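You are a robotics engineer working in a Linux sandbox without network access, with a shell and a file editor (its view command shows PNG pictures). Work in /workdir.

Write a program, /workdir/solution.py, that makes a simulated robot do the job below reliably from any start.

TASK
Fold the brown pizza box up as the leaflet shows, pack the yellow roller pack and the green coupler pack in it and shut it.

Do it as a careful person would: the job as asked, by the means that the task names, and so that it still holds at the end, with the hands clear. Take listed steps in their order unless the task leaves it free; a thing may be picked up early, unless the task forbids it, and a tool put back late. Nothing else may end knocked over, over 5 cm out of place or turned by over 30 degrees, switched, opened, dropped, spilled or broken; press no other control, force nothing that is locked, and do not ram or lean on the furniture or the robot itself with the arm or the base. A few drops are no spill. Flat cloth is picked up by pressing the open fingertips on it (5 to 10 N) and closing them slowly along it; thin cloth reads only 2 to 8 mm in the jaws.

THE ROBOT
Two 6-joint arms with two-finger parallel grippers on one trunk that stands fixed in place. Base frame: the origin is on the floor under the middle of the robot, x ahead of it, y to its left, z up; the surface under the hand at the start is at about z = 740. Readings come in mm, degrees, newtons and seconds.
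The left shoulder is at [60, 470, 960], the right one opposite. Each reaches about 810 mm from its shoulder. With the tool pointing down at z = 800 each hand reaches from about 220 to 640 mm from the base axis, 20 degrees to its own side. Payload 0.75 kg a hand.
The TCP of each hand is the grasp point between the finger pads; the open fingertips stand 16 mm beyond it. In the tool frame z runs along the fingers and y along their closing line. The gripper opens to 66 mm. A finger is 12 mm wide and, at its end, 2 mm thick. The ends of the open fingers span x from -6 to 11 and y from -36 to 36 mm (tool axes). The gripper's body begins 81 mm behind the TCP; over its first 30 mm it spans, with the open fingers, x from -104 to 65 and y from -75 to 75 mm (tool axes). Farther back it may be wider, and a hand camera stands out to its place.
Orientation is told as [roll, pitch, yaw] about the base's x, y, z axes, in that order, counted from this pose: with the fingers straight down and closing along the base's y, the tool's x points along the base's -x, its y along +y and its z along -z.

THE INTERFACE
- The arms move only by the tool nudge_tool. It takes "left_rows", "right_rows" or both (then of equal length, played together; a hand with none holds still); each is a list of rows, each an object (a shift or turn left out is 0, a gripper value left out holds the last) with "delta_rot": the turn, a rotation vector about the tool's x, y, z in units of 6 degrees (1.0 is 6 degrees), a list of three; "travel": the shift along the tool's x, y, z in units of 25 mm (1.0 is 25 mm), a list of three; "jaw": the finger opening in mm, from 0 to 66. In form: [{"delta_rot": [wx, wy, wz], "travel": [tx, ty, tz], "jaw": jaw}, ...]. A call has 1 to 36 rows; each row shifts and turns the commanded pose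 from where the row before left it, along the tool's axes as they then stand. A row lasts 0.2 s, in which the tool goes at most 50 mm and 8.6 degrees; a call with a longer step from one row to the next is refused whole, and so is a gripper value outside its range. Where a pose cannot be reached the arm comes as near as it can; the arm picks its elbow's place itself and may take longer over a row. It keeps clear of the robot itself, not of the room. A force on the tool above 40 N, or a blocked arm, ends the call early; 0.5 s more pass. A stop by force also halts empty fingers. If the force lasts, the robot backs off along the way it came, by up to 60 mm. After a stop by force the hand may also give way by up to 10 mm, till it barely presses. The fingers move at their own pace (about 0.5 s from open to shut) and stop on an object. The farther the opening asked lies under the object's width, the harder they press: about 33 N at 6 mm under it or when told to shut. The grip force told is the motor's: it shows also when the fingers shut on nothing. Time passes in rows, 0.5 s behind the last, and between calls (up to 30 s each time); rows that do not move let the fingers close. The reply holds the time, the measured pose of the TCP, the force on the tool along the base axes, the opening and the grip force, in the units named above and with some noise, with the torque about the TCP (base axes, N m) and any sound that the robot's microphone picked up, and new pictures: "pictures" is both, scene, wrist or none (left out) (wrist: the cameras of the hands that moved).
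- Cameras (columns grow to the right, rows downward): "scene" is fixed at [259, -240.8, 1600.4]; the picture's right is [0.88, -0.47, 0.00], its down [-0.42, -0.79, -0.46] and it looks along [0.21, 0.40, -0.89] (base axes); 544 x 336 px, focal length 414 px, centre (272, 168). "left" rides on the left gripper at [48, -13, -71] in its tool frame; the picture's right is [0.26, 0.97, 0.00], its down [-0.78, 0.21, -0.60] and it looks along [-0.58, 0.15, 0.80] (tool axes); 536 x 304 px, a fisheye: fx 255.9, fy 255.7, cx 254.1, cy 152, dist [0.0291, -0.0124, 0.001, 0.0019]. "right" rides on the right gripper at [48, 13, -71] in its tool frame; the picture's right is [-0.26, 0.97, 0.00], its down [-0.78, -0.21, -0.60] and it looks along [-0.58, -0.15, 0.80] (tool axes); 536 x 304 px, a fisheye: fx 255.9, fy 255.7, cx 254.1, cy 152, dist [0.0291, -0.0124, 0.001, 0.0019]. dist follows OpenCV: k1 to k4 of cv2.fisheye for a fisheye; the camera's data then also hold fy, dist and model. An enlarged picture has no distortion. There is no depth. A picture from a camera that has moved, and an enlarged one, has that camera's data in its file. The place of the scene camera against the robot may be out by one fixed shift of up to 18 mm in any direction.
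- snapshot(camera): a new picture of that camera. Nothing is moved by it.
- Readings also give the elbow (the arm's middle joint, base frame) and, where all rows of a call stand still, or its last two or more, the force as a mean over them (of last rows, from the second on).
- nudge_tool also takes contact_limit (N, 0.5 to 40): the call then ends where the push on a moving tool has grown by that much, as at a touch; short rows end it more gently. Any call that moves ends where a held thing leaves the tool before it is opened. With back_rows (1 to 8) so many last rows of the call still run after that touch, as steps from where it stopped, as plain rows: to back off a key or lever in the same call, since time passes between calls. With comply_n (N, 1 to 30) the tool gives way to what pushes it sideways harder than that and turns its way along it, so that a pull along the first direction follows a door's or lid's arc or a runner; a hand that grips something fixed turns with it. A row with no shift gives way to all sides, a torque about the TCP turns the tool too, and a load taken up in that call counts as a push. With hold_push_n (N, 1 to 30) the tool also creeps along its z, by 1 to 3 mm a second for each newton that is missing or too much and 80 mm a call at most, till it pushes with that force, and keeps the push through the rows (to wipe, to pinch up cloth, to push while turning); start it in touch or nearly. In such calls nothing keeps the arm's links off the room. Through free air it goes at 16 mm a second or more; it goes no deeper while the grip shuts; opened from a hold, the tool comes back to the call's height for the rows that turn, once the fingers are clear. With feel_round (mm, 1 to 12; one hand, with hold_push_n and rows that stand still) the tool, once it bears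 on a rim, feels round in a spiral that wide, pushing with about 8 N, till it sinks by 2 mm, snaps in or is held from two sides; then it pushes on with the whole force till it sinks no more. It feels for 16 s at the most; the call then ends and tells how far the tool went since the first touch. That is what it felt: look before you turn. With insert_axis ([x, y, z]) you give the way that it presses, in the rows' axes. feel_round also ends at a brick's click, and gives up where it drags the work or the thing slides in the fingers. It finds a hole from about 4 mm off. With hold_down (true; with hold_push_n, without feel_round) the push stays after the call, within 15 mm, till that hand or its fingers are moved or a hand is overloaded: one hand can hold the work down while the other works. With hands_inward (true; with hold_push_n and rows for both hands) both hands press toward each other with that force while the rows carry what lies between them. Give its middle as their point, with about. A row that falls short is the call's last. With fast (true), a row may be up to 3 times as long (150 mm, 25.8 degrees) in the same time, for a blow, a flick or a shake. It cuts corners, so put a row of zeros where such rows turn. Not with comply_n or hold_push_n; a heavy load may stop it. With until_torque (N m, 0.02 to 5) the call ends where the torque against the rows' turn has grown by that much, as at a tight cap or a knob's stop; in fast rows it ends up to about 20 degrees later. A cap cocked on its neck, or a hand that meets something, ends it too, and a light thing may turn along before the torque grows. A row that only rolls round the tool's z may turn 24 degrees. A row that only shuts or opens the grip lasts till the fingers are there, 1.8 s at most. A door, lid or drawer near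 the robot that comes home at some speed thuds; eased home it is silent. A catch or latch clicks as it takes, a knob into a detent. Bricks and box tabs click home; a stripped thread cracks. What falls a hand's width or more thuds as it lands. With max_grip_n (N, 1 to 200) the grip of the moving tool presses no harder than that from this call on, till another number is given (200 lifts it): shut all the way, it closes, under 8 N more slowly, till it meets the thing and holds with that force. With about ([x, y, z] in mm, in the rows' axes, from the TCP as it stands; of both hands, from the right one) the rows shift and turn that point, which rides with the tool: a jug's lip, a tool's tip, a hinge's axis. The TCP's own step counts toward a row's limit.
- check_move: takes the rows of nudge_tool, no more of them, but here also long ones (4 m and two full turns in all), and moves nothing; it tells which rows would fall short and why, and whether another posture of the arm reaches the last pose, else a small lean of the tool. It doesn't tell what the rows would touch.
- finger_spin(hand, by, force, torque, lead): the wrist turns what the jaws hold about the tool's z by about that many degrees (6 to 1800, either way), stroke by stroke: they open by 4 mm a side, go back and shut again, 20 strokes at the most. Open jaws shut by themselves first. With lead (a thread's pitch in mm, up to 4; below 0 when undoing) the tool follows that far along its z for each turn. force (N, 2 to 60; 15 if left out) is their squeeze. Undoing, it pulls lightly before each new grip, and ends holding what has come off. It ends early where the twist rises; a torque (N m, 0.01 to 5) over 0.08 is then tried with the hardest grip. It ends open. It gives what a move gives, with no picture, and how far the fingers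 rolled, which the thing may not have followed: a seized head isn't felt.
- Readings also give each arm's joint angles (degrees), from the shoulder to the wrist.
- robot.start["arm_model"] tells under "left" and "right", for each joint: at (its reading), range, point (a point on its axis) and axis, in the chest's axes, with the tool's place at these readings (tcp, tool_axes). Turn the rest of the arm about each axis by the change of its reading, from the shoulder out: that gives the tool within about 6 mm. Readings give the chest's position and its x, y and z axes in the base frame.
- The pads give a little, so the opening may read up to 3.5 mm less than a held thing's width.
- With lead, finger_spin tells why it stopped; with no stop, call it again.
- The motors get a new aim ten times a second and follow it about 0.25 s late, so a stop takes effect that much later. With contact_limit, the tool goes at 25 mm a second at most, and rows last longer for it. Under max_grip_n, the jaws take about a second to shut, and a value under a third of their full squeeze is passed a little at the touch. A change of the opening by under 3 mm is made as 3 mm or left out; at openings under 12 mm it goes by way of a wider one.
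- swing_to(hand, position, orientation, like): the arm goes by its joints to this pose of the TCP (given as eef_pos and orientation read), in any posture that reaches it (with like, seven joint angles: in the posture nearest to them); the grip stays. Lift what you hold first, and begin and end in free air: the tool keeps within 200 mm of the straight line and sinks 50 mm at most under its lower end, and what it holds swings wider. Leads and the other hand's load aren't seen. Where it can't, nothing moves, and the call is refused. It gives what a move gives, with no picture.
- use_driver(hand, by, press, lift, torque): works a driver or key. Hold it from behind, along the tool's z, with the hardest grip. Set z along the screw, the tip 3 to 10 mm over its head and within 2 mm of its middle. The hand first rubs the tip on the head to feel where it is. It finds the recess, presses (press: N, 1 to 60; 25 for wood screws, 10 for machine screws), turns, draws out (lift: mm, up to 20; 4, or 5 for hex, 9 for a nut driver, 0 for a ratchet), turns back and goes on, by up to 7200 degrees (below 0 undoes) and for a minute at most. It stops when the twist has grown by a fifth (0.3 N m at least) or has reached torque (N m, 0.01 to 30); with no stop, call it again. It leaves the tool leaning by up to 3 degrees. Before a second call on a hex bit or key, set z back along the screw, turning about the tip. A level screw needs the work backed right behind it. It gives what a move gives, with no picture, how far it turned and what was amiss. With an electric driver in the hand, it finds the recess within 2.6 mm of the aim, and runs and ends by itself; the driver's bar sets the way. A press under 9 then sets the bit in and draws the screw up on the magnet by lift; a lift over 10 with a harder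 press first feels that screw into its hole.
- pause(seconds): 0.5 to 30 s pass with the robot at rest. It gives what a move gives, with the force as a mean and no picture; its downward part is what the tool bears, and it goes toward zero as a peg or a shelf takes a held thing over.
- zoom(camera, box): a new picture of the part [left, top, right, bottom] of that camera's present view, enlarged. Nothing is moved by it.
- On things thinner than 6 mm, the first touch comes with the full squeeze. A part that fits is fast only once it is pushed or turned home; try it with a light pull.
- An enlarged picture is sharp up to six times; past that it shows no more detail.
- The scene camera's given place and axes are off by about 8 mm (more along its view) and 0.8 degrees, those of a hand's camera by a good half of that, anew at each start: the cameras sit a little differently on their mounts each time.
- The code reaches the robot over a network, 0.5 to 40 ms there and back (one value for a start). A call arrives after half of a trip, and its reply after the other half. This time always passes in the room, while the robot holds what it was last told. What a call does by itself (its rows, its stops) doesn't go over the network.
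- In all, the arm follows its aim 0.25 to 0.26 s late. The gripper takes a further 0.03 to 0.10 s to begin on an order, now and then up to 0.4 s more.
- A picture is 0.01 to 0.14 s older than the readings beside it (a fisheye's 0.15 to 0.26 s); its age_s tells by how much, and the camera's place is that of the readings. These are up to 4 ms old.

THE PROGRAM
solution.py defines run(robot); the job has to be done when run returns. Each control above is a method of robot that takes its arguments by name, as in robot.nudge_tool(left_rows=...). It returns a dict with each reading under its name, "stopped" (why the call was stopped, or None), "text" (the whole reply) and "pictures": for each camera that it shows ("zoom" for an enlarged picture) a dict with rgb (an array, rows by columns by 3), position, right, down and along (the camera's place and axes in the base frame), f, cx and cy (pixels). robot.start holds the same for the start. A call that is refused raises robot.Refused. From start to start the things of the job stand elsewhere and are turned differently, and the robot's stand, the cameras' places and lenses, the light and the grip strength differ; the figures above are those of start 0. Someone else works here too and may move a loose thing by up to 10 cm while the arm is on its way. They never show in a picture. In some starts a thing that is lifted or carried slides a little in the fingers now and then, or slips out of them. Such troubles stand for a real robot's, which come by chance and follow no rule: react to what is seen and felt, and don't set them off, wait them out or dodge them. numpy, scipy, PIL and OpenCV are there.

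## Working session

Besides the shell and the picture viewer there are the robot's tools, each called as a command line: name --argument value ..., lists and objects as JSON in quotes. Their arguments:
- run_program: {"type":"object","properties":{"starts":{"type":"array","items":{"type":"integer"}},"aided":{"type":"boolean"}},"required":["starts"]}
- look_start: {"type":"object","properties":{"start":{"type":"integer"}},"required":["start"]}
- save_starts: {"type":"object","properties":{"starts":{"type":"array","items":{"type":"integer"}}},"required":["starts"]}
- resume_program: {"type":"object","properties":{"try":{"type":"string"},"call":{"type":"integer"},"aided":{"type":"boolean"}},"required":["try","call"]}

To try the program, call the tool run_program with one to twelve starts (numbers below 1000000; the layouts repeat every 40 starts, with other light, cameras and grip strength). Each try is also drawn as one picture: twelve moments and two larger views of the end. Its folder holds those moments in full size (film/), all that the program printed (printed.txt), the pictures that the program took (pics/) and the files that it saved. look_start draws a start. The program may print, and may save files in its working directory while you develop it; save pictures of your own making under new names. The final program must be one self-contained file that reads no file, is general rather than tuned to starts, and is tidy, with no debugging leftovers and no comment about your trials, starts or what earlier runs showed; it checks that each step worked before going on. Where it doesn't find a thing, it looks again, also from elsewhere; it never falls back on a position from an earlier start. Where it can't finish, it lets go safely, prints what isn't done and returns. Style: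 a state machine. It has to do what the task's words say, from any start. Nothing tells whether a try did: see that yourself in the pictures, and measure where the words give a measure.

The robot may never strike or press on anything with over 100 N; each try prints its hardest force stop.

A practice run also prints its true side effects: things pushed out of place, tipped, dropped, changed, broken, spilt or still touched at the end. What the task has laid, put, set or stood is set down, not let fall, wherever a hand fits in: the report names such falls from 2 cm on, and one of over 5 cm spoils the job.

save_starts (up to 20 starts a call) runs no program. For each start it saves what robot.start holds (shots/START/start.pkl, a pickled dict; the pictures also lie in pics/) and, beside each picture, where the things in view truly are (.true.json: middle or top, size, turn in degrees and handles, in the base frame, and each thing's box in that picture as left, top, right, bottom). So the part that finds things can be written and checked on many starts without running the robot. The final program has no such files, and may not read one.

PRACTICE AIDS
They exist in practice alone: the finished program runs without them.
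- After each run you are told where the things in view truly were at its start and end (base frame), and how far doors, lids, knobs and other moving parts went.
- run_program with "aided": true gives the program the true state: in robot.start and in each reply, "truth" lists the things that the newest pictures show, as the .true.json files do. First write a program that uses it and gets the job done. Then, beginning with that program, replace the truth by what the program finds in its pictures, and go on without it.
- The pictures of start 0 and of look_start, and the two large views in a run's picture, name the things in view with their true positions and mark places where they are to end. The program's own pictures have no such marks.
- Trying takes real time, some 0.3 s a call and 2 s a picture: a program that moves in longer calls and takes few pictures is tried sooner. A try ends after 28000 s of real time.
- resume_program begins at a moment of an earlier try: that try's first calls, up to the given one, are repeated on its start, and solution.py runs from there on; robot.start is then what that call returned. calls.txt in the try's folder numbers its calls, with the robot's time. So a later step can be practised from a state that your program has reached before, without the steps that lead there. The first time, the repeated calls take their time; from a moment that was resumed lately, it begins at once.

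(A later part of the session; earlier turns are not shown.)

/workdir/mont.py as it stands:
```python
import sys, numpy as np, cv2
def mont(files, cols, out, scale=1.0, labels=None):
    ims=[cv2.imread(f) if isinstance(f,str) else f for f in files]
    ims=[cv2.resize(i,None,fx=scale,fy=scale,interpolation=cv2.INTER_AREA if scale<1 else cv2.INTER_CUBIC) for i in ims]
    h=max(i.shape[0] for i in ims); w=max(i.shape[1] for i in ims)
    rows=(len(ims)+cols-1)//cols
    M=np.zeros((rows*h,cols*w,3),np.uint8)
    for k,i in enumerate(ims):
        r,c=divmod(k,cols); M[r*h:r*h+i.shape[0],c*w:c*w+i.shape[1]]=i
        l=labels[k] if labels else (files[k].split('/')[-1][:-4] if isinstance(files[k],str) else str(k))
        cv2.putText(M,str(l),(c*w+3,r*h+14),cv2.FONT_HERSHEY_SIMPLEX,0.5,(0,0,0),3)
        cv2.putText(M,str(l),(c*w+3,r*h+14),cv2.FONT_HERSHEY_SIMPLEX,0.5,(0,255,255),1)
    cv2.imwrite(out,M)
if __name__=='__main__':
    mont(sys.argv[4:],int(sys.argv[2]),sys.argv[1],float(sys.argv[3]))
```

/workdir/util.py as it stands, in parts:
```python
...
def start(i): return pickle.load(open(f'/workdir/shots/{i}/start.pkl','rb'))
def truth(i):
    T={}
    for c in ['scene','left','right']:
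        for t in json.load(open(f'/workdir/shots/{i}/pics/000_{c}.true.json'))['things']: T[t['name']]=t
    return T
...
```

```bash
cd /workdir && cat src/d_see.py src/e_sight.py; cat t9.py util.py
```

```text
# ---------------------------------------------------------------- pictures

def sample(image, pixels):
    """Bilinear samples of an image; zero outside it."""
    grid = (pixels.reshape(-1, pixels.shape[-2], 2) - 0.5).astype(np.float32)
    return cv2.remap(image, grid, None, cv2.INTER_LINEAR).reshape(pixels.shape[:-1] + image.shape[2:])


def steepest_fall(image, pixels, normals, reach, usable=None):
    """For each pixel, where along its normal the image falls most steeply, and by how much."""
    offsets = np.arange(-reach - 1, reach + 1.01, 0.5)
    line = pixels[:, None] + offsets[None, :, None] * normals[:, None]
    along = normals[:, None, ::-1] * [1, -1]
    profile = sum(sample(image, line + k * along) for k in (-1, 0, 1)) / 3
    fall = profile[:, :-2] - profile[:, 2:]
    if usable is not None:
        good = sample(usable, line) > 0.99
        fall = fall * (good[:, :-2] & good[:, 2:] & good[:, [len(offsets) // 2]])
    best = np.clip(fall.argmax(axis=1), 1, fall.shape[1] - 2)
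    a, b, c = (fall[np.arange(len(best)), best + k] for k in (-1, 0, 1))
    peak = offsets[best + 1] + 0.5 * np.clip(0.5 * (a - c) / np.minimum(a - 2 * b + c, -1e-6), -1, 1)
    return pixels + peak[:, None] * normals, np.where((a > 0) & (c > 0), b, 0)


class View:
    """A picture, the pose of its camera (right, down, along) and how far that pose is trusted."""

    def __init__(self, picture, blind=None, doubt=(1.0, 0.2)):
        self.rgb = picture["rgb"].astype(np.float32)
        self.lens = {key: picture[key] for key in ("f", "fy", "cx", "cy", "dist") if key in picture}
        self.told = shift(*picture["position"])
        self.told[:3, :3] = Rotation.from_matrix(np.c_[picture["right"], picture["down"], picture["along"]]).as_matrix()
        self.pose = self.told
        self.doubt = np.repeat(doubt, 3)
        self.brightness = cv2.GaussianBlur(self.rgb.max(axis=2), (0, 0), 0.7)
        self.warmth = cv2.GaussianBlur(self.rgb[..., 0] - self.rgb[..., 2], (0, 0), 0.7)
        self.usable = np.ones_like(self.warmth) if blind is None else 1 - blind.astype(np.float32)
        self.evidence = self.rim_usable = self.contrast = None

    def project(self, points, pose=None):
        x, y, z = np.moveaxis(apply(invert(self.pose if pose is None else pose), points), -1, 0)
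        lens = self.lens
        if "dist" in lens:
            radius = np.hypot(x, y) + 1e-9
            angle = np.minimum(np.arctan2(radius, z), 1.5)
            scale = angle * (1 + sum(k * angle ** (2 * n + 2) for n, k in enumerate(lens["dist"]))) / radius
        else:
            scale = 1 / np.maximum(z, 1.0)
        return np.stack([lens["cx"] + lens["f"] * scale * x, lens["cy"] + lens.get("fy", lens["f"]) * scale * y], -1)

    def normals(self, points, along, outward, pose=None):
        """The pixels of points on an edge, and the edge's outward normals there."""
        pixels = self.project(points, pose)
        normals = unit(self.project(points + 0.1 * along, pose) - pixels)[:, ::-1] * [1, -1]
        sense = np.sum(normals * (self.project(points + 0.1 * outward, pose) - pixels), axis=1, keepdims=True)
        return pixels, normals * np.sign(sense)

    def draw(self, outlines, pose=None):
        mask = np.zeros(self.warmth.shape, np.uint8)
        corners = np.round(np.clip(self.project(np.vstack(outlines), pose) - 0.5, -2000, 2000) * 16).astype(np.int32)
        for polygon in np.split(corners, np.cumsum([len(outline) for outline in outlines])[:-1]):
            cv2.fillPoly(mask, [polygon], 1, shift=4)
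        return mask

    def classify(self, card=None):
        """Rate each pixel from 1 (brown card) to -1 (table); dark grey things, as the arms, rate 0."""
        colour = self.warmth / (self.brightness + 8)
        lit = (self.usable > 0) & (self.brightness > 0.35 * np.percentile(self.brightness, 90))
        near = np.ones_like(lit) if card is None else cv2.dilate(card, np.ones((61, 61), np.uint8)) > 0
        if (lit & near).sum() < 2000:
            near = np.ones_like(lit)
        values = colour[lit & near]
        low, high = np.percentile(values, [8, 92])
        for _ in range(4):
            split = (low + high) / 2
            low, high = np.median(values[values <= split]), np.median(values[values >= split])
        high = max(high, low + 0.2)
        rating = np.clip((colour - (low + high) / 2) / (0.3 * (high - low)), -1, 1)
        table = np.percentile(self.brightness[lit & near & (rating < 0)], 70)
        trust = np.clip((self.brightness / table - np.where(rating > 0, 0.12, 0.55)) / 0.15, 0, 1)
        coloured = self.rgb[..., 1] > 1.15 * self.rgb[..., 0] + 25
        self.evidence = (rating * trust * self.usable * ~coloured).astype(np.float32)
        dark = ((rating < 0) & (self.brightness < 0.4 * table)).astype(np.uint8)
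        robot = cv2.dilate(cv2.morphologyEx(dark, cv2.MORPH_OPEN, np.ones((5, 5), np.uint8)), np.ones((7, 7), np.uint8))
        self.rim_usable = self.usable * (1 - robot)
        self.contrast = (high - low) * table

    def overlap(self, outlines, pose=None):
        return float(self.evidence.ravel() @ self.draw(outlines, pose).ravel())

    def find_rim(self, box, pose, reach):
        """Match the box's visible rim samples with edges: their numbers, the edge pixels, normals and weights."""
        eye = pose[:3, 3]
        points, outward = box.rim(eye)
        along = np.cross(outward, box.panels()[RIM_OWNER, :3, 2])
        away = unit(np.cross(along, points - eye))
        steep = np.sum(away * outward, axis=1)
        behind = box.first_hit(eye, points + 3.5 * away * np.sign(steep)[:, None])
        clear = (box.first_hit(eye, points) > -2) & (behind > 12) & (abs(steep) > 0.15)
        numbers = np.flatnonzero(clear)
        if not len(numbers):
            return numbers, np.zeros((0, 2)), np.zeros((0, 2)), np.zeros(0)
        pixels, normals = self.normals(points[numbers], along[numbers], outward[numbers], pose)
        edges, fall = steepest_fall(self.warmth, pixels, normals, reach, self.rim_usable)
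        found = fall > 0.08 * self.contrast
        weights = np.where(np.isinf(behind[numbers]), 1.0, 0.5)
        return numbers[found], edges[found], normals[found], weights[found]


def descend(score, spreads, rounds=3):
    """Maximise a score from zero by searching each value in turn, over ever finer grids."""
    values, active = np.zeros(len(spreads)), np.flatnonzero(spreads)
    for fineness in 0.5 ** np.arange(rounds):
        for k in active:
            trials = [values + np.eye(len(values))[k] * step * spreads[k] * fineness
                      for step in (0, -0.4, 0.4, -0.8, 0.8, -1.2, 1.2, -1.8, 1.8, -2.4, 2.4)]
            values = max(trials, key=score)
    return values


def refine(box, spreads, views, start, reaches):
    """Fit the box and small twists of the cameras to the edges in the views.

    The unknowns are the box's values and six for each view; spreads and the views' doubts are their priors.
    Returns the unknowns, their information matrix and the share of the rim samples that fit.
    """
    prior = np.concatenate([spreads] + [view.doubt for view in views])
    active, count = np.flatnonzero(prior), len(spreads)

    def state(x):
        poses = [view.pose @ twist(x[count + 6 * k:count + 6 * k + 6]) for k, view in enumerate(views)]
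        return Box(box.values + x[:count]), poses

    def misses(x, matches):
        moved, poses = state(x)
        return np.concatenate([np.sum((view.project(moved.rim(pose[:3, 3])[0][numbers], pose) - edges) * normals, 1)
                               for view, pose, (numbers, edges, normals, _) in zip(views, poses, matches)])

    x = start.copy()
    for reach in reaches:
        moved, poses = state(x)
        matches = [view.find_rim(moved, pose, reach) for view, pose in zip(views, poses)]
        weights = np.concatenate([match[3] for match in matches])
        miss = misses(x, matches)
        slopes = np.array([(misses(x + np.eye(len(x))[k] * 0.01, matches) - miss) / 0.01 for k in active]).T
        step = np.zeros(len(active))
        for _ in range(4):
            trust = weights / (1 + ((miss + slopes @ step) / (reach / 4)) ** 2) / 0.7 ** 2
            information = (slopes.T * trust) @ slopes + np.diag(prior[active] ** -2.0)
            step = -np.linalg.solve(information, (slopes.T * trust) @ miss + x[active] / prior[active] ** 2)
        x[active] += step
    return x, information, int(np.sum(abs(miss + slopes @ step) < 0.8))


def locate_camera(view, box, search):
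    """The pose of a view's camera against the flat blank, its information matrix and the edges that fit."""
    outlines = box.outlines()
    view.classify(view.draw(outlines))

    def score(turns):
        return view.overlap(outlines, view.pose @ twist(np.r_[0, 0, 0, turns]))

    span = np.linspace(-search, search, 11)
    coarse = max((np.array([a, b, 0.0]) for a in span for b in span), key=score)
    turns = coarse + descend(lambda v: score(coarse + v), search * np.array([0.12, 0.12, 0.2]))
    fixed = np.zeros(len(box.values))
    x, information, fitting = refine(box, fixed, [view], np.r_[fixed, 0, 0, 0, turns], (14, 11, 8, 6, 4, 2.5, 2))
    return view.pose @ twist(x[-6:]), information, fitting


def finger_edges(gap):
    """The outlines of the fingers' ends as a hand camera sees them: points, directions along and outward."""
    rows = []
    for s in (-1, 1):
        y = s * (gap / 2 + 0.6)
        far, near = np.array([-0.333, s * 0.086, -1]), np.array([0.22, s * 0.377, -1])
        rows += [([TIP_X - TIP_HALF, y, TIP_Z] + d * far, far, (-1, -s, 0)) for d in np.arange(2, 40, 3)]
        rows += [([TIP_X + TIP_HALF, y, TIP_Z] + d * near, near, (1, 0.2 * s, 0.3)) for d in np.arange(2, 26, 2)]
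        rows += [((TIP_X + x, y, TIP_Z), X, (0, -s, 0.3)) for x in np.linspace(-4, 4, 6)]
    return [np.array(column, float) for column in zip(*rows)]


def match_fingers(view, brightness, told, gap):
    """Find the open fingers in a hand camera that is told to sit at a pose in the tool frame.

    Returns the camera's twist from there, and a function that gives the misses in pixels for any twist.
    """
    points, along, outward = finger_edges(gap)
    dark = -cv2.GaussianBlur(np.minimum(brightness, 110), (0, 0), 1.5)
    _, normals = view.normals(points, along, outward, told)
    shifts = np.mgrid[-16:16.1:1.5, -16:16.1:1.5, -20:20.1:2.5].reshape(3, -1).T
    pixels = view.project(points - shifts[:, None], told)
    score = (sample(dark, pixels - 3 * normals) - sample(dark, pixels + 3 * normals)).sum(axis=1)
    mount = np.r_[shifts[score.argmax()] @ told[:3, :3], 0, 0, 0]
    for reach in (5, 3, 2):
        pixels, normals = view.normals(points, along, outward, told @ twist(mount))
        edges, fall = steepest_fall(-brightness, pixels, normals, reach)

        def misses(v):
            return np.sum((view.project(points, told @ twist(v)) - edges) * normals, axis=1)[fall > 6]

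        mount = least_squares(lambda v: np.r_[misses(v) / 0.3, v[:3] / 8, v[3:] / 0.4], mount, loss="cauchy").x
    return mount, misses


def hidden_by_fingers(brightness):
    """The pixels of a hand camera that are dark in every picture: the fingers and the lens's rim."""
    dark = (brightness < 0.5 * np.median(brightness[:80])).astype(np.uint8)
    dark = cv2.morphologyEx(dark, cv2.MORPH_CLOSE, np.ones((25, 25), np.uint8))
    return cv2.dilate(dark, np.ones((7, 7), np.uint8)) > 0


def find_box(view, box, reach, turns):
    """The box's place in a view of the whole table, by trying its shape at all shifts and turns up to some size."""
    cell, size = 5.0, 170
    view.classify(view.draw(box.outlines()) if reach < 200 else None)
    span = np.arange(-reach - size * cell / 2, reach + size * cell / 2 + 1, cell)
    plane = np.stack([*np.meshgrid(box["x"] + span, box["y"] + span), np.full((len(span),) * 2, TABLE + CARD)], axis=-1)
    seen = sample(view.evidence, view.project(plane))
    eye, best = view.pose[:3, 3], (-np.inf,)
    for yaw in box["yaw"] + np.arange(-turns, turns + 0.1, 2):
        shape = np.zeros((size, size), np.uint8)
        for outline in box.placed(box["x"], box["y"], yaw).outlines():
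            shadow = eye + (outline - eye) * (TABLE + CARD - eye[2]) / (outline[:, 2:] - eye[2])
            cv2.fillPoly(shape, [np.round((shadow[:, :2] - box.values[:2]) / cell + size / 2).astype(np.int32)], 1)
        template = 3.0 * shape - 2.0 * cv2.dilate(shape, np.ones((9, 9), np.uint8))
        _, score, _, cells = cv2.minMaxLoc(cv2.matchTemplate(seen, template.astype(np.float32), cv2.TM_CCORR))
        best = max(best, (score / abs(template).sum(), *box.values[:2] - reach + cell * np.array(cells), yaw))
    return box.placed(*best[1:]), best[0]


# ---------------------------------------------------------------- cameras and calibration

class Sight:
    """The three cameras, and their calibration together with the arms on the flat blank."""

    def __init__(self, link, arms):
        self.link, self.arms = link, arms
        self.whole = View(link.state["pictures"]["scene"])
        self.correction = np.eye(4)     # takes the scene camera's told pose to its true one

    def overview(self):
        view = View(self.link.call("snapshot", camera="scene")["pictures"]["scene"], doubt=(0.3, 0.02))
        view.pose = self.correction @ view.told
        return view

    def close_up(self, points, margin=15):
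        """An enlarged scene picture that holds these points."""
        pixels = self.whole.project(points, self.correction @ self.whole.told)
        size = np.array(self.whole.warmth.shape[::-1], float)
        low, high = pixels.min(axis=0) - margin, pixels.max(axis=0) + margin
        span = size * np.clip(((high - low) / size).max(), 1 / 6, 1)
        corner = np.clip((low + high - span) / 2, 0, size - span)
        reply = self.link.call("zoom", camera="scene", box=[*corner.tolist(), *(corner + span).tolist()])
        view = View(reply["pictures"]["zoom"], doubt=(0.3, 0.02))
        view.pose = self.correction @ view.told
        return view

    def from_hand(self, arm):
        view = View(self.link.call("snapshot", camera=arm.name)["pictures"][arm.name], arm.blind, doubt=(1.2, 0.3))
        view.pose = arm.eye(arm.pose())
        return view

    def viewpoints(self, arm, box, count):
        """Tool poses over the blank that show much of its rim and differ as much as can be in the joints."""
        lens = View(self.link.robot.start["pictures"][arm.name])
        height, width = lens.warmth.shape
        rim = box.rim(apply(box.frame(), 500 * Z))[0]
        rim = rim[np.isinf(box.first_hit(apply(box.frame(), 5000 * Z), rim + 5 * box.rim(Z)[1]))]
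        random, found = np.random.default_rng(0), []
        for _ in range(2500):
            point = apply(box.frame(), random.uniform((-110, -270, 60), (50, 280, 130)))
            toward = np.arctan2(*(arm.shoulder - point)[1::-1]) / RAD
            pose = tool_at(point, leaning(toward + random.uniform(-70, 70), random.uniform(0, 35), random.uniform(0, 360)))
            q = arm.inverse(pose)
            if not (32 < q[2] < 145 and 25 < q[4] < 115 and abs(q[5]) < 135 and q[1] < 66 and point[0] > 270):
                continue
            u, v = lens.project(rim, arm.eye(pose)).T
            near = np.linalg.norm(rim - point, axis=1) < 300
            seen = near & (u > 30) & (u < width - 30) & (v > 15) & (v < 0.55 * height + 0.35 * abs(u - width / 2))
            found.append((seen.sum(), q))
        if len(found) < 3 * count:
            raise Failure(f"the {arm.name} hand cannot get a view of the blank")
        found.sort(key=lambda item: -item[0])
        pool = np.array([q for _, q in found[:max(3 * count, len(found) // 3)]])
        scaled, chosen = pool / [12, 12, 20, 15, 15, 50], [0]
        while len(chosen) < count:
            chosen.append(np.linalg.norm(scaled[:, None] - scaled[chosen], axis=2).min(axis=1).argmax())
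        first = arm.raised(pool[0], 190)
        return [arm.forward(q) for q in [first, *sorted(pool[chosen], key=lambda q: q[5])]]

    def survey(self, arm, box, count=10):
        """Pictures of the blank from a hand, each with the joint readings."""
        shots = []
        for pose in self.viewpoints(arm, box, count):
            arm.go(pose, 60)
            shots.append((arm.joints() - arm.offset, self.from_hand(arm)))
        arm.go(arm.rest_pose(), 130)
        return shots

    def fit_arms(self, box, sightings, fingers):
        """Fit joint offsets, camera mounts and the blank's place to the cameras' poses over the blank."""
        def misses(x):
            frame = box.placed(*x[24:]).frame()
            parts = [(x[24:] - start[24:]) / [40, 40, 4]]
            for arm, (offset, mount) in zip(self.arms, x[:24].reshape(2, 2, 6)):
                parts += [offset / 2.0, mount / np.repeat([7.0, 0.6], 3), fingers[arm.name](mount) / 2.0]
                seat = arm.camera @ twist(mount)
                parts += [weight @ untwist(invert(frame @ camera) @ arm.forward(q + offset) @ seat)
                          for q, camera, weight in sightings[arm.name]]
            return np.concatenate(parts)

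        start = np.r_[np.ravel([(arm.offset, arm.mount) for arm in self.arms]), box.values[:3]]
        x = least_squares(misses, start, loss="cauchy", f_scale=2.5, max_nfev=25).x
        for arm, (offset, mount) in zip(self.arms, x[:24].reshape(2, 2, 6)):
            arm.aim, arm.offset, arm.mount = arm.aim + offset - arm.offset, offset, mount
        return box.placed(*x[24:])

    def calibrate(self, box, shots):
        """Calibrate the arms from their surveys; returns the blank's place and how many pictures agree."""
        fingers, sightings = {}, {arm.name: [] for arm in self.arms}
        for arm in self.arms:
            views = [view for _, view in shots[arm.name]]
            brightness = np.percentile([view.brightness for view in views], 75, axis=0).astype(np.float32)
            arm.blind = hidden_by_fingers(brightness)
            arm.mount, fingers[arm.name] = match_fingers(views[0], brightness, arm.camera, arm.gap())
        for thorough in (False, True):
            for arm in self.arms:
                kept = sightings[arm.name] = []
                for q, view in shots[arm.name]:
                    view.usable = 1 - arm.blind.astype(np.float32)
                    view.pose, view.doubt = arm.eye(arm.forward(q + arm.offset)), np.repeat([20.0, 5.0], 3)
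                    search = 2 if thorough else 6 if len(kept) > 1 else 16
                    camera, information, fitting = locate_camera(view, box, search)
                    if fitting >= 35:
                        spread = np.linalg.inv(information) * 4 + np.diag(np.repeat([1.0, 0.25], 3) ** 2)
                        kept.append((q, invert(box.frame()) @ camera, np.linalg.cholesky(np.linalg.inv(spread)).T))
                        if not thorough and len(kept) in (1, 2, 4):
                            box = self.fit_arms(box, sightings, fingers)
                box = self.fit_arms(box, sightings, fingers)
        self.errors = {arm.name: np.array([weight @ untwist(invert(box.frame() @ camera) @ arm.eye(arm.forward(q + arm.offset)))
                                           for q, camera, weight in sightings[arm.name]]) for arm in self.arms}
        return box, min(int(np.sum(np.linalg.norm(e.reshape(-1, 6), axis=1) < 5)) for e in self.errors.values())

    def align_scene(self, box):
        """Correct the scene camera's pose so that it sees the flat blank where the hands do."""
        for search in (4.0, 0.3):
            view = self.close_up(np.vstack(box.outlines()), margin=8 + 6 * search)
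            view.doubt = np.repeat([20.0, 1.0], 3)
            camera, _, fitting = locate_camera(view, box, search)
            self.correction = camera @ invert(view.told)
        return fitting

    def track(self, box, spreads, views):
        """The box that fits the views best, within spreads (by name) of the given one, and the edges that fit."""
        spreads = np.array([spreads.get(name, 0.0) for name in Box.NAMES])
        for view in views:
            view.classify(view.draw(box.outlines()))

        def score(change):
            outlines = Box(box.values + change).outlines()
            prior = np.sum((change / np.maximum(spreads, 1e-9)) ** 2)
            return sum(view.overlap(outlines) for view in views) - 12 * prior

        start = np.r_[descend(score, spreads), np.zeros(6 * len(views))]
        x, information, fitting = refine(box, spreads, views, start, (7, 5, 3, 2))
        self.doubts = dict(zip(np.array(Box.NAMES)[spreads > 0], np.sqrt(np.diag(np.linalg.inv(information)))))
        return Box(box.values + x[:len(spreads)]), fitting
import time
from lab import *
from main import *
class R: start={}; Refused=Exception
job=rejob(restore(R,'020','slid')); job.room=Room()
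L,Rr=job.arms
q=np.array([20,10,80,30,60,-40.]); print(L.inverse(L.forward(q)),Rr.inverse(Rr.forward(q)))
import lab
def nt(tag,job,*a):
    if tag=='plan':
        b=a[0]; print(' plan',round(b[0],1),*([b[1],b[2].name,getattr(b[3],'tag',None),'crowd',b[3].crowding,'hold',b[4].spot if b[4] else None,b[4].cost*12 if b[4] else None] if len(b)>1 else []))
M.note=nt
def tagd(cls,fixed,choices,f=lambda *c:c):
    out=[]
    for c in choices: m=cls(*fixed,*f(*c)); m.tag=c; out.append(m)
    return out
def go(name,works,after):
    t=time.time(); print(name,len(works))
    try: place,arm,w,h=job.plan(works,Prop.all(job.box)); job.box=job.box.placed(*place)
    except Failure as e: print('  ',e, min(w.crowding for w in works))
    job.box=job.box.folded(after); print('   time',round(time.time()-t,1))
job.box=Box().placed(403,128,-2)
for side in ('far','near'):
    c=side+' wall'; way=shapes(job.box,[c],[[0],[143]],6)
    go(c,tagd(Lift,([c],SIDE+WALL,14,way),product((-55,-20,20,55),(-28,28),(-1,1))),{c:85})
for end,e in (('front',-1),('back',1)):
  for side,s in SIDES:
    c=f'{side} {end} ear'; way=shapes(job.box,[c],[[0],[135]],15)
    atts=[(0,0,y) for y in range(0,360,45)]+list(product(range(0,360,45),(15,30),range(0,360,45)))
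    go(c,tagd(Sweep,(c,np.array([s*(SIDE+31),e*(EAR+38),0]),way),atts,lambda *c:[leaning(*c)]),{c:82})
ch=['front','top','inner']
way=shapes(job.box,ch,[(0,0,0),(15,10,10),(45,20,17),(88,33,27),(90,50,50)],8)
go('front',tagd(Lift,(ch,INNER_EDGE,22,way),product((-15,15),(-28,28),(-1,1))),dict(front=52,top=27,inner=27))
way=shapes(job.box,ch,[(52,27,27),(88,38,38),(90,65,65),(90,90,90)],12)
go('curl',tagd(Curl,(ch,np.array([0,-INNER-30,0]),way),product((0,-15,15,-28,28),(-1,1))),dict(front=90,top=90,inner=90,**{'far front ear':90,'near front ear':90}))
ch=['back','lid','flap']
way=shapes(job.box,ch,[(0,0,0),(6,4,25),(35,18,30)],4)
go('lid lift',tagd(Lift,(ch,FLAP+FLAP_LENGTH,22,way),product((-35,0,35),(-28,28),(-1,1))),dict(back=17,lid=7,flap=14))
way=shapes(job.box,ch,[(17,7,14),(90,5,10)],8)
go('back',tagd(Carry,('flap',),product((-30,0,30),(60,90,120),(-1,1)),lambda x,h,f:(np.array([x,FLAP+25,0]),h,f,way)),dict(back=52))
for side,s in SIDES:
    c=side+' wing'; way=shapes(job.box,[c],[[0],[135]],12)
    go(c,tagd(Carry,(c,),product((20,30,40,55),(-1,1)),lambda t,f:(np.array([s*(WING+27),252,0]),90-s*t,f,way)),{c:80})
ways={b:shapes(job.box,ch,[(52,7,14),(b,0,115)],12) for b in (30,42)}
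go('flap',tagd(Carry,('flap',),product((-30,0,30),(70,90,110),(-1,1),ways),lambda x,h,f,b:(np.array([x,FLAP+27,0]),h,f,ways[b])),dict(flap=68))
way=shapes(job.box,['lid','flap'],[(7,68),(7,170)],12)
go('flap curl',tagd(Curl,(['lid','flap'],np.array([0,FLAP+27,0]),way),product((0,-15,15,-28,28),(-1,1))),dict(flap=100))
import json, pickle, numpy as np, cv2
from mont import mont
def project(pic,P):
    P=np.asarray(P,float); d=P-np.asarray(pic['position'])
    x=d@np.asarray(pic['right']); y=d@np.asarray(pic['down']); z=d@np.asarray(pic['along'])
    if pic.get('model')=='fisheye':
        r=np.hypot(x,y)+1e-9; th=np.arctan2(r,z); k=pic['dist']
        td=th*(1+k[0]*th**2+k[1]*th**4+k[2]*th**6+k[3]*th**8)
        return np.stack([pic['cx']+pic['f']*td*x/r,pic['cy']+pic['fy']*td*y/r],-1)
    z=np.maximum(z,1e-3)
    return np.stack([pic['cx']+pic['f']*x/z,pic['cy']+pic['f']*y/z],-1)
def ortho(pic,z,x0=0,x1=800,y0=-500,y1=650,s=2.0):
    xs=np.arange(x1,x0,-s); ys=np.arange(y1,y0,-s)
    X,Y=np.meshgrid(xs,ys,indexing='ij')
    uv=project(pic,np.stack([X,Y,np.full_like(X,z)],-1)).astype(np.float32)-0.5
    return cv2.remap(np.ascontiguousarray(pic['rgb'][...,::-1]),uv[...,0],uv[...,1],cv2.INTER_LINEAR)
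def start(i): return pickle.load(open(f'/workdir/shots/{i}/start.pkl','rb'))
def truth(i):
    T={}
    for c in ['scene','left','right']:
        for t in json.load(open(f'/workdir/shots/{i}/pics/000_{c}.true.json'))['things']: T[t['name']]=t
    return T
def loadpic(path):
    p=json.load(open(path[:-4]+'.json')); p={k:(np.array(v) if isinstance(v,list) else v) for k,v in p.items()}
    p['rgb']=cv2.imread(path)[...,::-1].copy(); return p
```

```bash
cd /workdir && ls runs | tail -8; ls runs/029_start6 runs/029_start6/film; cat runs/029_start6/log.txt | cut -c1-220 | tail -70; ls view pics | head -40
```

```text
022_start6
023_start6
024_start6
025_start6
026_start6
027_start6
028_start6
029_start6
runs/029_start6:
calls.txt
film
film.png
log.txt
mark_far_back_ear.pkl
mark_far_front_ear.pkl
mark_far_wall.pkl
mark_near_back_ear.pkl
mark_near_front_ear.pkl
mark_near_wall.pkl
ov084_0.png
ov085_0.png
ov092_0.png
ov124_0.png
ov131_0.png
ov163_0.png
ov175_0.png
ov176_0.png
ov183_0.png
ov215_0.png
ov222_0.png
ov239_0.png
ov252_0.png
ov253_0.png
ov260_0.png
ov277_0.png
ov284_0.png
ov300_0.png
ov307_0.png
ov324_0.png
ov331_0.png
ov347_0.png
pics
pk079.png
pk100.png
pk102.png
pk104.png
pk106.png
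pk108.png
pk110.png
pk112.png
pk114.png
pk116.png
pk139.png
pk141.png
pk143.png
pk145.png
pk147.png
pk149.png
pk151.png
pk153.png
pk155.png
pk170.png
pk191.png
pk193.png
pk195.png
pk197.png
pk199.png
pk201.png
pk203.png
pk205.png
pk207.png
pk225.png
pk229.png
pk231.png
pk247.png
pk263.png
pk267.png
pk269.png
pk287.png
pk290.png
pk292.png
pk310.png
pk314.png
pk316.png
pk334.png
pk337.png
pk339.png
printed.txt
solution.py

runs/029_start6/film:
00_119s.png
01_143s.png
02_159s.png
03_195s.png
04_229s.png
05_256s.png
06_299s.png
07_333s.png
08_399s.png
09_463s.png
10_517s.png
11_579s.png
  149 play e [ 1  9 -2] g 55 [42] | FW=36
  151 play e [ 2  9 -2] g 51 [48] | FW=41
  153 play e [9 8 3] g 31 [95] | FW=79
  155 play e [7 4 7] g 31 [143] | FW=126
163 look [366.9 196.3  -0.5] err [ 1.3 -2.6 -0.6] fit 196 FW=72±0.2 | FW=74
MARK far_wall 163 t 255.6
== near wall t 255.6
plan 39.4 [510.  -30.   -0.5] left (20, 28, -1) crowd 0.0 hold [ 40. -55.] 18.0
  170 slid e [ 7  8 -1] g 66 [ 0. 55.  3.] 32.0 0.5 | NW=0.1
  want [510.  -30.   -0.5]
175 look [514.6 -23.2   3.1] err [ 0.6 -4.2  0.1] fit 143  | FW=73
176 look [514.5 -23.1   3.1] err [ 0.5 -4.1  0.1] fit 146  | FW=73
plan 26.5 [514.5 -23.1   3.1] left (20, 28, -1) crowd 0.0 hold [ 40. -25.] 32.0
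183 look [511.4 -24.8   3. ] err [-0.8 -4.8 -0.7] fit 132  | FW=73
  191 edge e [-1 -1  1] g 66 | NW=-0.0
  193 rock e [-1 -1 -3] g 66 | NW=5.3
  195 yaw e [ 0  0 -6] g 66 | NW=7.5
  197 play e [ -4   0 -10] g 66 [24] | NW=14
  199 play e [ -4   0 -11] g 64 [30] | NW=17
  201 play e [ -8  -1 -11] g 55 [42] | NW=26
  203 play e [-10  -1 -12] g 51 [48] | NW=28
  205 play e [-17 -10   2] g 32 [95] | NW=70
  207 play e [ -9 -12   7] g 31 [143] | NW=121
215 look [516.2 -25.    2.9] err [ 0.2 -4.  -0.1] fit 134 NW=86±30.0 | FW=73 NW=70
MARK near_wall 215 t 340.3
== near wall t 340.3
plan 23.9 [516.2 -25.    2.9] left (20, 28, -1) crowd 0.0 hold [ 40. -25.] 32.0
222 look [513.3 -27.5   2.9] err [-0.9 -5.1 -0.6] fit 107  | FW=73 NW=70
  225 play e [-1 -1  1] g 65 [70] | NW=70
  229 play e [-7 -2  0] g 31 [104] | NW=92
  231 play e [-5 -4  3] g 31 [143] | NW=132
239 look [516.1 -25.7   3.3] err [ 0.1 -4.7 -0.7] fit 162 NW=84±1.6 | FW=73 NW=78
MARK near_wall 239 t 388.1
== far front ear t 388.1
plan 16.6 [420.  -20.    3.3] right (270, 30, 0) crowd 0.0 hold [ 0. 55.] 0.0
  247 slid e [ 1 -4  2] g 66 [-40. -25.   3.] 18.0 0.1 | FFE=0.1 FW=73
  want [420.  -20.    3.3]
252 look [428.5 -26.6   0.9] err [ 0.5 -3.6 -0.1] fit 135  | FW=73 NW=78
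253 look [428.5 -26.6   0.9] err [ 0.5 -3.6 -0.1] fit 133  | FW=73 NW=78
plan 5.3 [428.5 -26.6   0.9] right (270, 30, 0) crowd 0.0 hold [-40.  55.] 18.0
260 look [428.3 -26.6   0.8] err [ 0.7 -3.2 -0.2] fit 118  | FW=73 NW=78
  263 play e [-1  0 -2] g 0 [0] | FFE=0.1 FW=73
  267 play e [ 4 -5 -1] g 0 [60] | FFE=41 FW=82
  269 play e [0 1 4] g 0 [135] | FFE=133 FW=64
277 look [427.2 -27.    0.5] err [-0.8 -4.  -0.5] fit 141 FW=62±0.4 FFE=130±14.7 | FW=64 FFE=78 NW=78
MARK far_front_ear 277 t 457.2
== near front ear t 457.2
plan 6.1 [427.2 -27.    0.5] right (180, 15, 90) crowd 0.0 hold [40. 55.] 18.0
284 look [426.7 -25.5   0.5] err [-0.1 -3.1 -0.4] fit 99  | FW=64 FFE=78 NW=78
  287 play e [4 5 5] g 0 [0] | NFE=-0.2 NW=78
  290 play e [-7 -2 -2] g 0 [67] | NFE=13 NW=110 tilt=1
  292 play e [-2 -2  0] g 0 [135] | NFE=0.2 NW=129
300 look [429.3 -25.    1. ] err [-0.7 -3.  -1. ] fit 142 NW=78±30.0 NFE=81±30.0 | FW=64 FFE=78 NW=78
MARK near_front_ear 300 t 497.1
== far back ear t 497.1
plan 9.5 [429.3 -25.    1. ] left (90, 30, 90) crowd 0.0 hold [  0. -55.] 0.0
307 look [428.8 -25.4   0.9] err [-1.  -3.8 -0.6] fit 117  | FW=64 FFE=78 NW=78
  310 play e [1 1 4] g 0 [0] | FBE=0.0 FW=64
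  314 play e [ 3  6 -6] g 0 [60] | FBE=38 FW=82
  316 play e [ 0  1 -1] g 0 [135] | FBE=136 FW=65
324 look [428.8 -25.    0.9] err [-1.2 -3.  -0.1] fit 138 FW=63±0.4 FBE=79±2.3 | FW=65 FFE=78 FBE=79 NW=78
MARK far_back_ear 324 t 538.0
== near back ear t 538.0
plan 3.8 [428.8 -25.    0.9] left (180, 15, 45) crowd 0.0 hold [ 40. -55.] 0.0
331 look [428.8 -25.2   0.9] err [-1.  -3.6 -0.6] fit 136  | FW=65 FFE=78 FBE=79 NW=78
  334 play e [ 0 -2  0] g 0 [-1] | NBE=-1.2 NW=78
  337 play e [-2  1 -2] g 0 [67] | NBE=44 NW=90
  339 play e [ 8 13  0] g 0 [135] | NBE=117 NW=92
347 look [430.4 -25.3   1.3] err [ 0.4 -3.3 -0.7] fit 126 NW=75±1.4 NBE=70±26.5 | FW=65 FFE=78 FBE=79 NW=78 NBE=69
MARK near_back_ear 347 t 578.8
pics:

view:
a.png
b.png
m.png
```

View /workdir/start0/pics/000_scene.png

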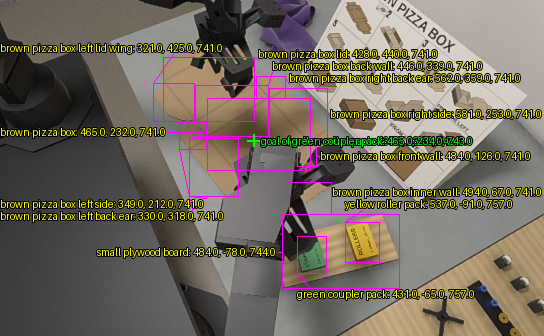

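```bash
cd /workdir && ls runs/001*/ runs/001*/pics runs/002*/pics | head -60; python3 -c "
from util import *
T=truth(0)
for k,v in T.items(): print(k,{a:b for a,b in v.items() if a not in('name','box')})
"
```

```text
brown pizza box {'centre': [465.0, 232.0, 741.0], 'size': [183.0, 163.0, 3.0], 'yaw': 10.0, 'tilt': 0, 'foot_top_z': [740.0, 743.0]}
yellow roller pack {'centre': [537.0, -91.0, 757.0], 'size': [70.0, 46.0, 17.0], 'yaw': 76.0, 'tilt': 0, 'foot_top_z': [749.0, 766.0]}
brown pizza box inside {'top': [465.0, 234.0, 743.0], 'size': [156.0, 126.0], 'yaw': 10.0}
green coupler pack {'centre': [431.0, -65.0, 757.0], 'size': [62.0, 50.0, 16.0], 'yaw': 76.0, 'tilt': 0, 'foot_top_z': [749.0, 765.0]}
brown pizza box left side {'centre': [349.0, 212.0, 741.0], 'moves': 'turns', 'axis': [-0.18, 0.98, 0.0], 'pivot': [375.0, 216.0, 741.0], 'now': 0.0, 'shut_open': [90.0, 0.0]}
brown pizza box back wall {'centre': [446.0, 339.0, 741.0], 'moves': 'turns', 'axis': [0.98, 0.18, 0.0], 'pivot': [450.0, 313.0, 741.0], 'now': -0.0, 'shut_open': [90.0, 0.0]}
brown pizza box left back ear {'centre': [330.0, 318.0, 741.0], 'handles': [[336.0, 342.0, 741.0]], 'moves': 'turns', 'axis': [0.98, 0.18, 0.0], 'pivot': [334.0, 289.0, 741.0], 'now': 0.0, 'shut_open': [90.0, 0.0]}
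brown pizza box front wall {'centre': [484.0, 126.0, 741.0], 'moves': 'turns', 'axis': [-0.98, -0.18, 0.0], 'pivot': [479.0, 152.0, 741.0], 'now': -0.0, 'shut_open': [90.0, 0.0]}
brown pizza box left front ear {'centre': [368.0, 106.0, 741.0], 'handles': [[382.0, 85.0, 741.0]], 'moves': 'turns', 'axis': [-0.98, -0.18, 0.0], 'pivot': [362.0, 135.0, 741.0], 'now': -0.0, 'shut_open': [90.0, 0.0]}
small plywood board {'centre': [484.0, -78.0, 744.0], 'size': [100.0, 240.0, 9.0], 'yaw': 76.0, 'tilt': 0, 'foot_top_z': [740.0, 749.0]}
brown pizza box right side {'centre': [581.0, 253.0, 741.0], 'moves': 'turns', 'axis': [0.18, -0.98, 0.0], 'pivot': [555.0, 249.0, 741.0], 'now': 0.0, 'shut_open': [90.0, 0.0]}
brown pizza box wall top {'centre': [489.0, 96.0, 741.0], 'moves': 'turns', 'axis': [-0.98, -0.18, 0.0], 'pivot': [489.0, 100.0, 741.0], 'now': -0.0, 'shut_open': [90.0, 0.0]}
brown pizza box right back ear {'centre': [562.0, 359.0, 741.0], 'handles': [[554.0, 381.0, 741.0]], 'moves': 'turns', 'axis': [0.98, 0.18, 0.0], 'pivot': [568.0, 330.0, 741.0], 'now': 0.0, 'shut_open': [90.0, 0.0]}
brown pizza box lid {'centre': [428.0, 440.0, 741.0], 'moves': 'turns', 'axis': [0.98, 0.18, 0.0], 'pivot': [441.0, 365.0, 741.0], 'now': 0.0, 'shut_open': [90.0, 0.0]}
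brown pizza box inner wall {'centre': [494.0, 67.0, 741.0], 'handles': [[498.0, 50.0, 741.0]], 'moves': 'turns', 'axis': [-0.98, -0.18, 0.0], 'pivot': [490.0, 93.0, 741.0], 'now': -0.0, 'shut_open': [90.0, 0.0]}
brown pizza box left lid wing {'centre': [321.0, 425.0, 741.0], 'handles': [[303.0, 434.0, 741.0]], 'moves': 'turns', 'axis': [-0.18, 0.98, 0.0], 'pivot': [342.0, 425.0, 741.0], 'now': 0.0, 'shut_open': [90.0, 0.0]}ls: cannot access 'runs/001*/': No such file or directory
ls: cannot access 'runs/001*/pics': No such file or directory
ls: cannot access 'runs/002*/pics': No such file or directory
```

View /workdir/runs/029_start6/film.png

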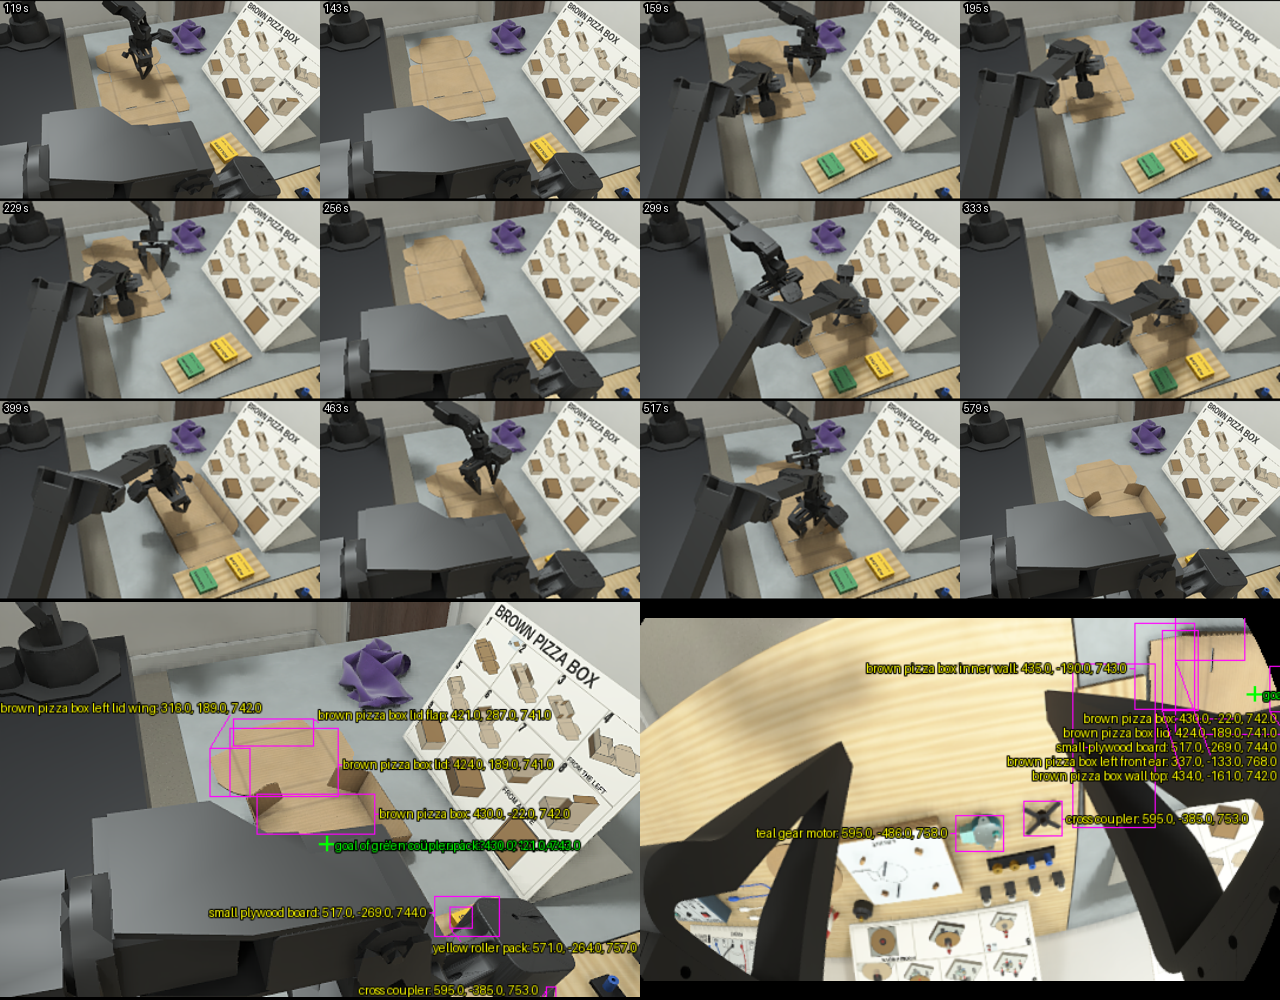

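```bash
cd /workdir && python3 -c "
from util import *
np.set_printoptions(precision=2,suppress=True,linewidth=200)
for i in range(40):
    s=start(i); p=s['pictures']['scene']; T=truth(i); b=T['brown pizza box']
    print(i,np.round(p['position']),np.array(p['along']),round(p['f']),'box',b['centre'][:2],b['yaw'],'board',T.get('small plywood board',{}).get('centre',[0,0])[:2],T.get('small plywood board',{}).get('yaw'))
"
```

```text
0 [ 259. -241. 1600.] [ 0.21  0.4  -0.89] 414 box [465.0, 232.0] 10.0 board [484.0, -78.0] 76.0
1 [ -92. -349. 1504.] [ 0.49  0.42 -0.76] 427 box [364.0, 103.0] 28.0 board [360.0, -206.0] 90.0
2 [  91.  737. 1342.] [ 0.23 -0.8  -0.55] 462 box [352.0, 41.0] 34.0 board [392.0, -270.0] -87.0
3 [-117. -401. 1442.] [ 0.56  0.48 -0.68] 453 box [411.0, 91.0] 18.0 board [345.0, -230.0] -97.0
4 [ -87. -617. 1800.] [ 0.39  0.5  -0.78] 462 box [381.0, 75.0] -17.0 board [438.0, -277.0] -78.0
5 [-445. -363. 1536.] [ 0.71  0.43 -0.56] 462 box [459.0, 211.0] -2.0 board [389.0, -109.0] -86.0
6 [ 240. -575. 1392.] [ 0.22  0.7  -0.68] 462 box [380.0, 126.0] -5.0 board [0, 0] None
7 [ 142.  727. 1354.] [ 0.25 -0.73 -0.64] 392 box [351.0, 43.0] 4.0 board [350.0, -298.0] -107.0
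8 [ -29. -580. 1776.] [ 0.34  0.54 -0.77] 462 box [350.0, 140.0] 10.0 board [403.0, -158.0] -82.0
9 [-141. -612. 1768.] [ 0.4   0.51 -0.76] 462 box [339.0, 105.0] 18.0 board [360.0, -208.0] -106.0
10 [  71.  709. 1333.] [ 0.42 -0.67 -0.62] 410 box [393.0, 93.0] -14.0 board [436.0, -272.0] -85.0
11 [ 206. -478. 1572.] [ 0.16  0.52 -0.84] 462 box [333.0, 76.0] 7.0 board [417.0, -254.0] 65.0
12 [-228. -739. 2119.] [ 0.44  0.44 -0.78] 462 box [462.0, -4.0] -2.0 board [483.0, -261.0] -96.0
13 [-194. -598. 1790.] [ 0.46  0.48 -0.75] 462 box [352.0, 67.0] 20.0 board [416.0, -274.0] -87.0
14 [ -645. -1304.  2121.] [ 0.48  0.65 -0.59] 462 box [393.0, 133.0] 35.0 board [385.0, -161.0] -66.0
15 [ 136. -735. 1332.] [ 0.27  0.75 -0.61] 462 box [318.0, 13.0] 17.0 board [363.0, -332.0] -95.0
16 [ -13. -404. 1476.] [ 0.36  0.57 -0.74] 462 box [275.0, 159.0] -33.0 board [359.0, -172.0] 92.0
17 [ 295.  600. 1584.] [ 0.09 -0.56 -0.83] 319 box [370.0, 78.0] 19.0 board [431.0, -215.0] -86.0
18 [ 226. -624. 1394.] [ 0.19  0.7  -0.69] 458 box [297.0, 87.0] -2.0 board [349.0, -249.0] -94.0
19 [ 242. 1065. 1574.] [ 0.11 -0.78 -0.62] 462 box [384.0, 115.0] -14.0 board [367.0, -251.0] 19.0
20 [ -95. -304. 1502.] [ 0.54  0.41 -0.73] 462 box [401.0, 136.0] 9.0 board [445.0, -227.0] -91.0
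21 [ -232. -1438.  2219.] [ 0.3   0.7  -0.65] 462 box [371.0, 132.0] 8.0 board [374.0, -165.0] 92.0
22 [ 180.  772. 1362.] [ 0.24 -0.74 -0.63] 407 box [437.0, 95.0] -1.0 board [357.0, -222.0] -89.0
23 [-179. -378. 1402.] [ 0.66  0.4  -0.64] 462 box [394.0, 51.0] -2.0 board [384.0, -216.0] -88.0
24 [ -77. -431. 1404.] [ 0.52  0.56 -0.64] 462 box [392.0, 154.0] 5.0 board [438.0, -207.0] -115.0
25 [ 250.  736. 1415.] [ 0.05 -0.68 -0.73] 409 box [315.0, 102.0] 0.0 board [313.0, -223.0] 0.0
26 [-721. 1304. 2278.] [ 0.48 -0.58 -0.65] 462 box [434.0, 105.0] 7.0 board [404.0, -196.0] 91.0
27 [ 204.  801. 1414.] [ 0.14 -0.73 -0.67] 336 box [348.0, 159.0] -3.0 board [351.0, -166.0] -77.0
28 [ 109. -419. 1563.] [ 0.26  0.47 -0.85] 462 box [364.0, 70.0] -17.0 board [389.0, -251.0] -94.0
29 [-127. -637. 1710.] [ 0.39  0.6  -0.7 ] 462 box [358.0, 205.0] -13.0 board [364.0, -164.0] -113.0
30 [-304. -577. 1628.] [ 0.58  0.51 -0.63] 462 box [354.0, 106.0] 0.0 board [409.0, -157.0] 89.0
31 [  69.  757. 1367.] [ 0.38 -0.65 -0.66] 428 box [364.0, 147.0] -19.0 board [377.0, -158.0] -76.0
32 [ 322.  759. 1427.] [ 0.1  -0.72 -0.69] 325 box [416.0, 113.0] 10.0 board [434.0, -201.0] -103.0
33 [ 143. -405. 1648.] [ 0.26  0.37 -0.89] 350 box [460.0, 126.0] 3.0 board [362.0, -236.0] 5.0
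34 [  37. -608. 1931.] [ 0.27  0.44 -0.86] 462 box [411.0, 91.0] 10.0 board [364.0, -281.0] -89.0
35 [  208. -1078.  2193.] [ 0.11  0.58 -0.81] 462 box [379.0, 77.0] 29.0 board [338.0, -288.0] -172.0
36 [  -2. -401. 1628.] [ 0.32  0.35 -0.88] 369 box [352.0, 66.0] -12.0 board [332.0, -299.0] 16.0
37 [ 166. -706. 1688.] [ 0.2   0.67 -0.71] 462 box [416.0, 156.0] 22.0 board [389.0, -110.0] -90.0
38 [ -94. -294. 1478.] [ 0.59  0.36 -0.72] 462 box [425.0, 118.0] -9.0 board [448.0, -260.0] -88.0
39 [  17. -402. 1593.] [ 0.29  0.42 -0.86] 434 box [287.0, 74.0] 24.0 board [361.0, -233.0] -77.0
```

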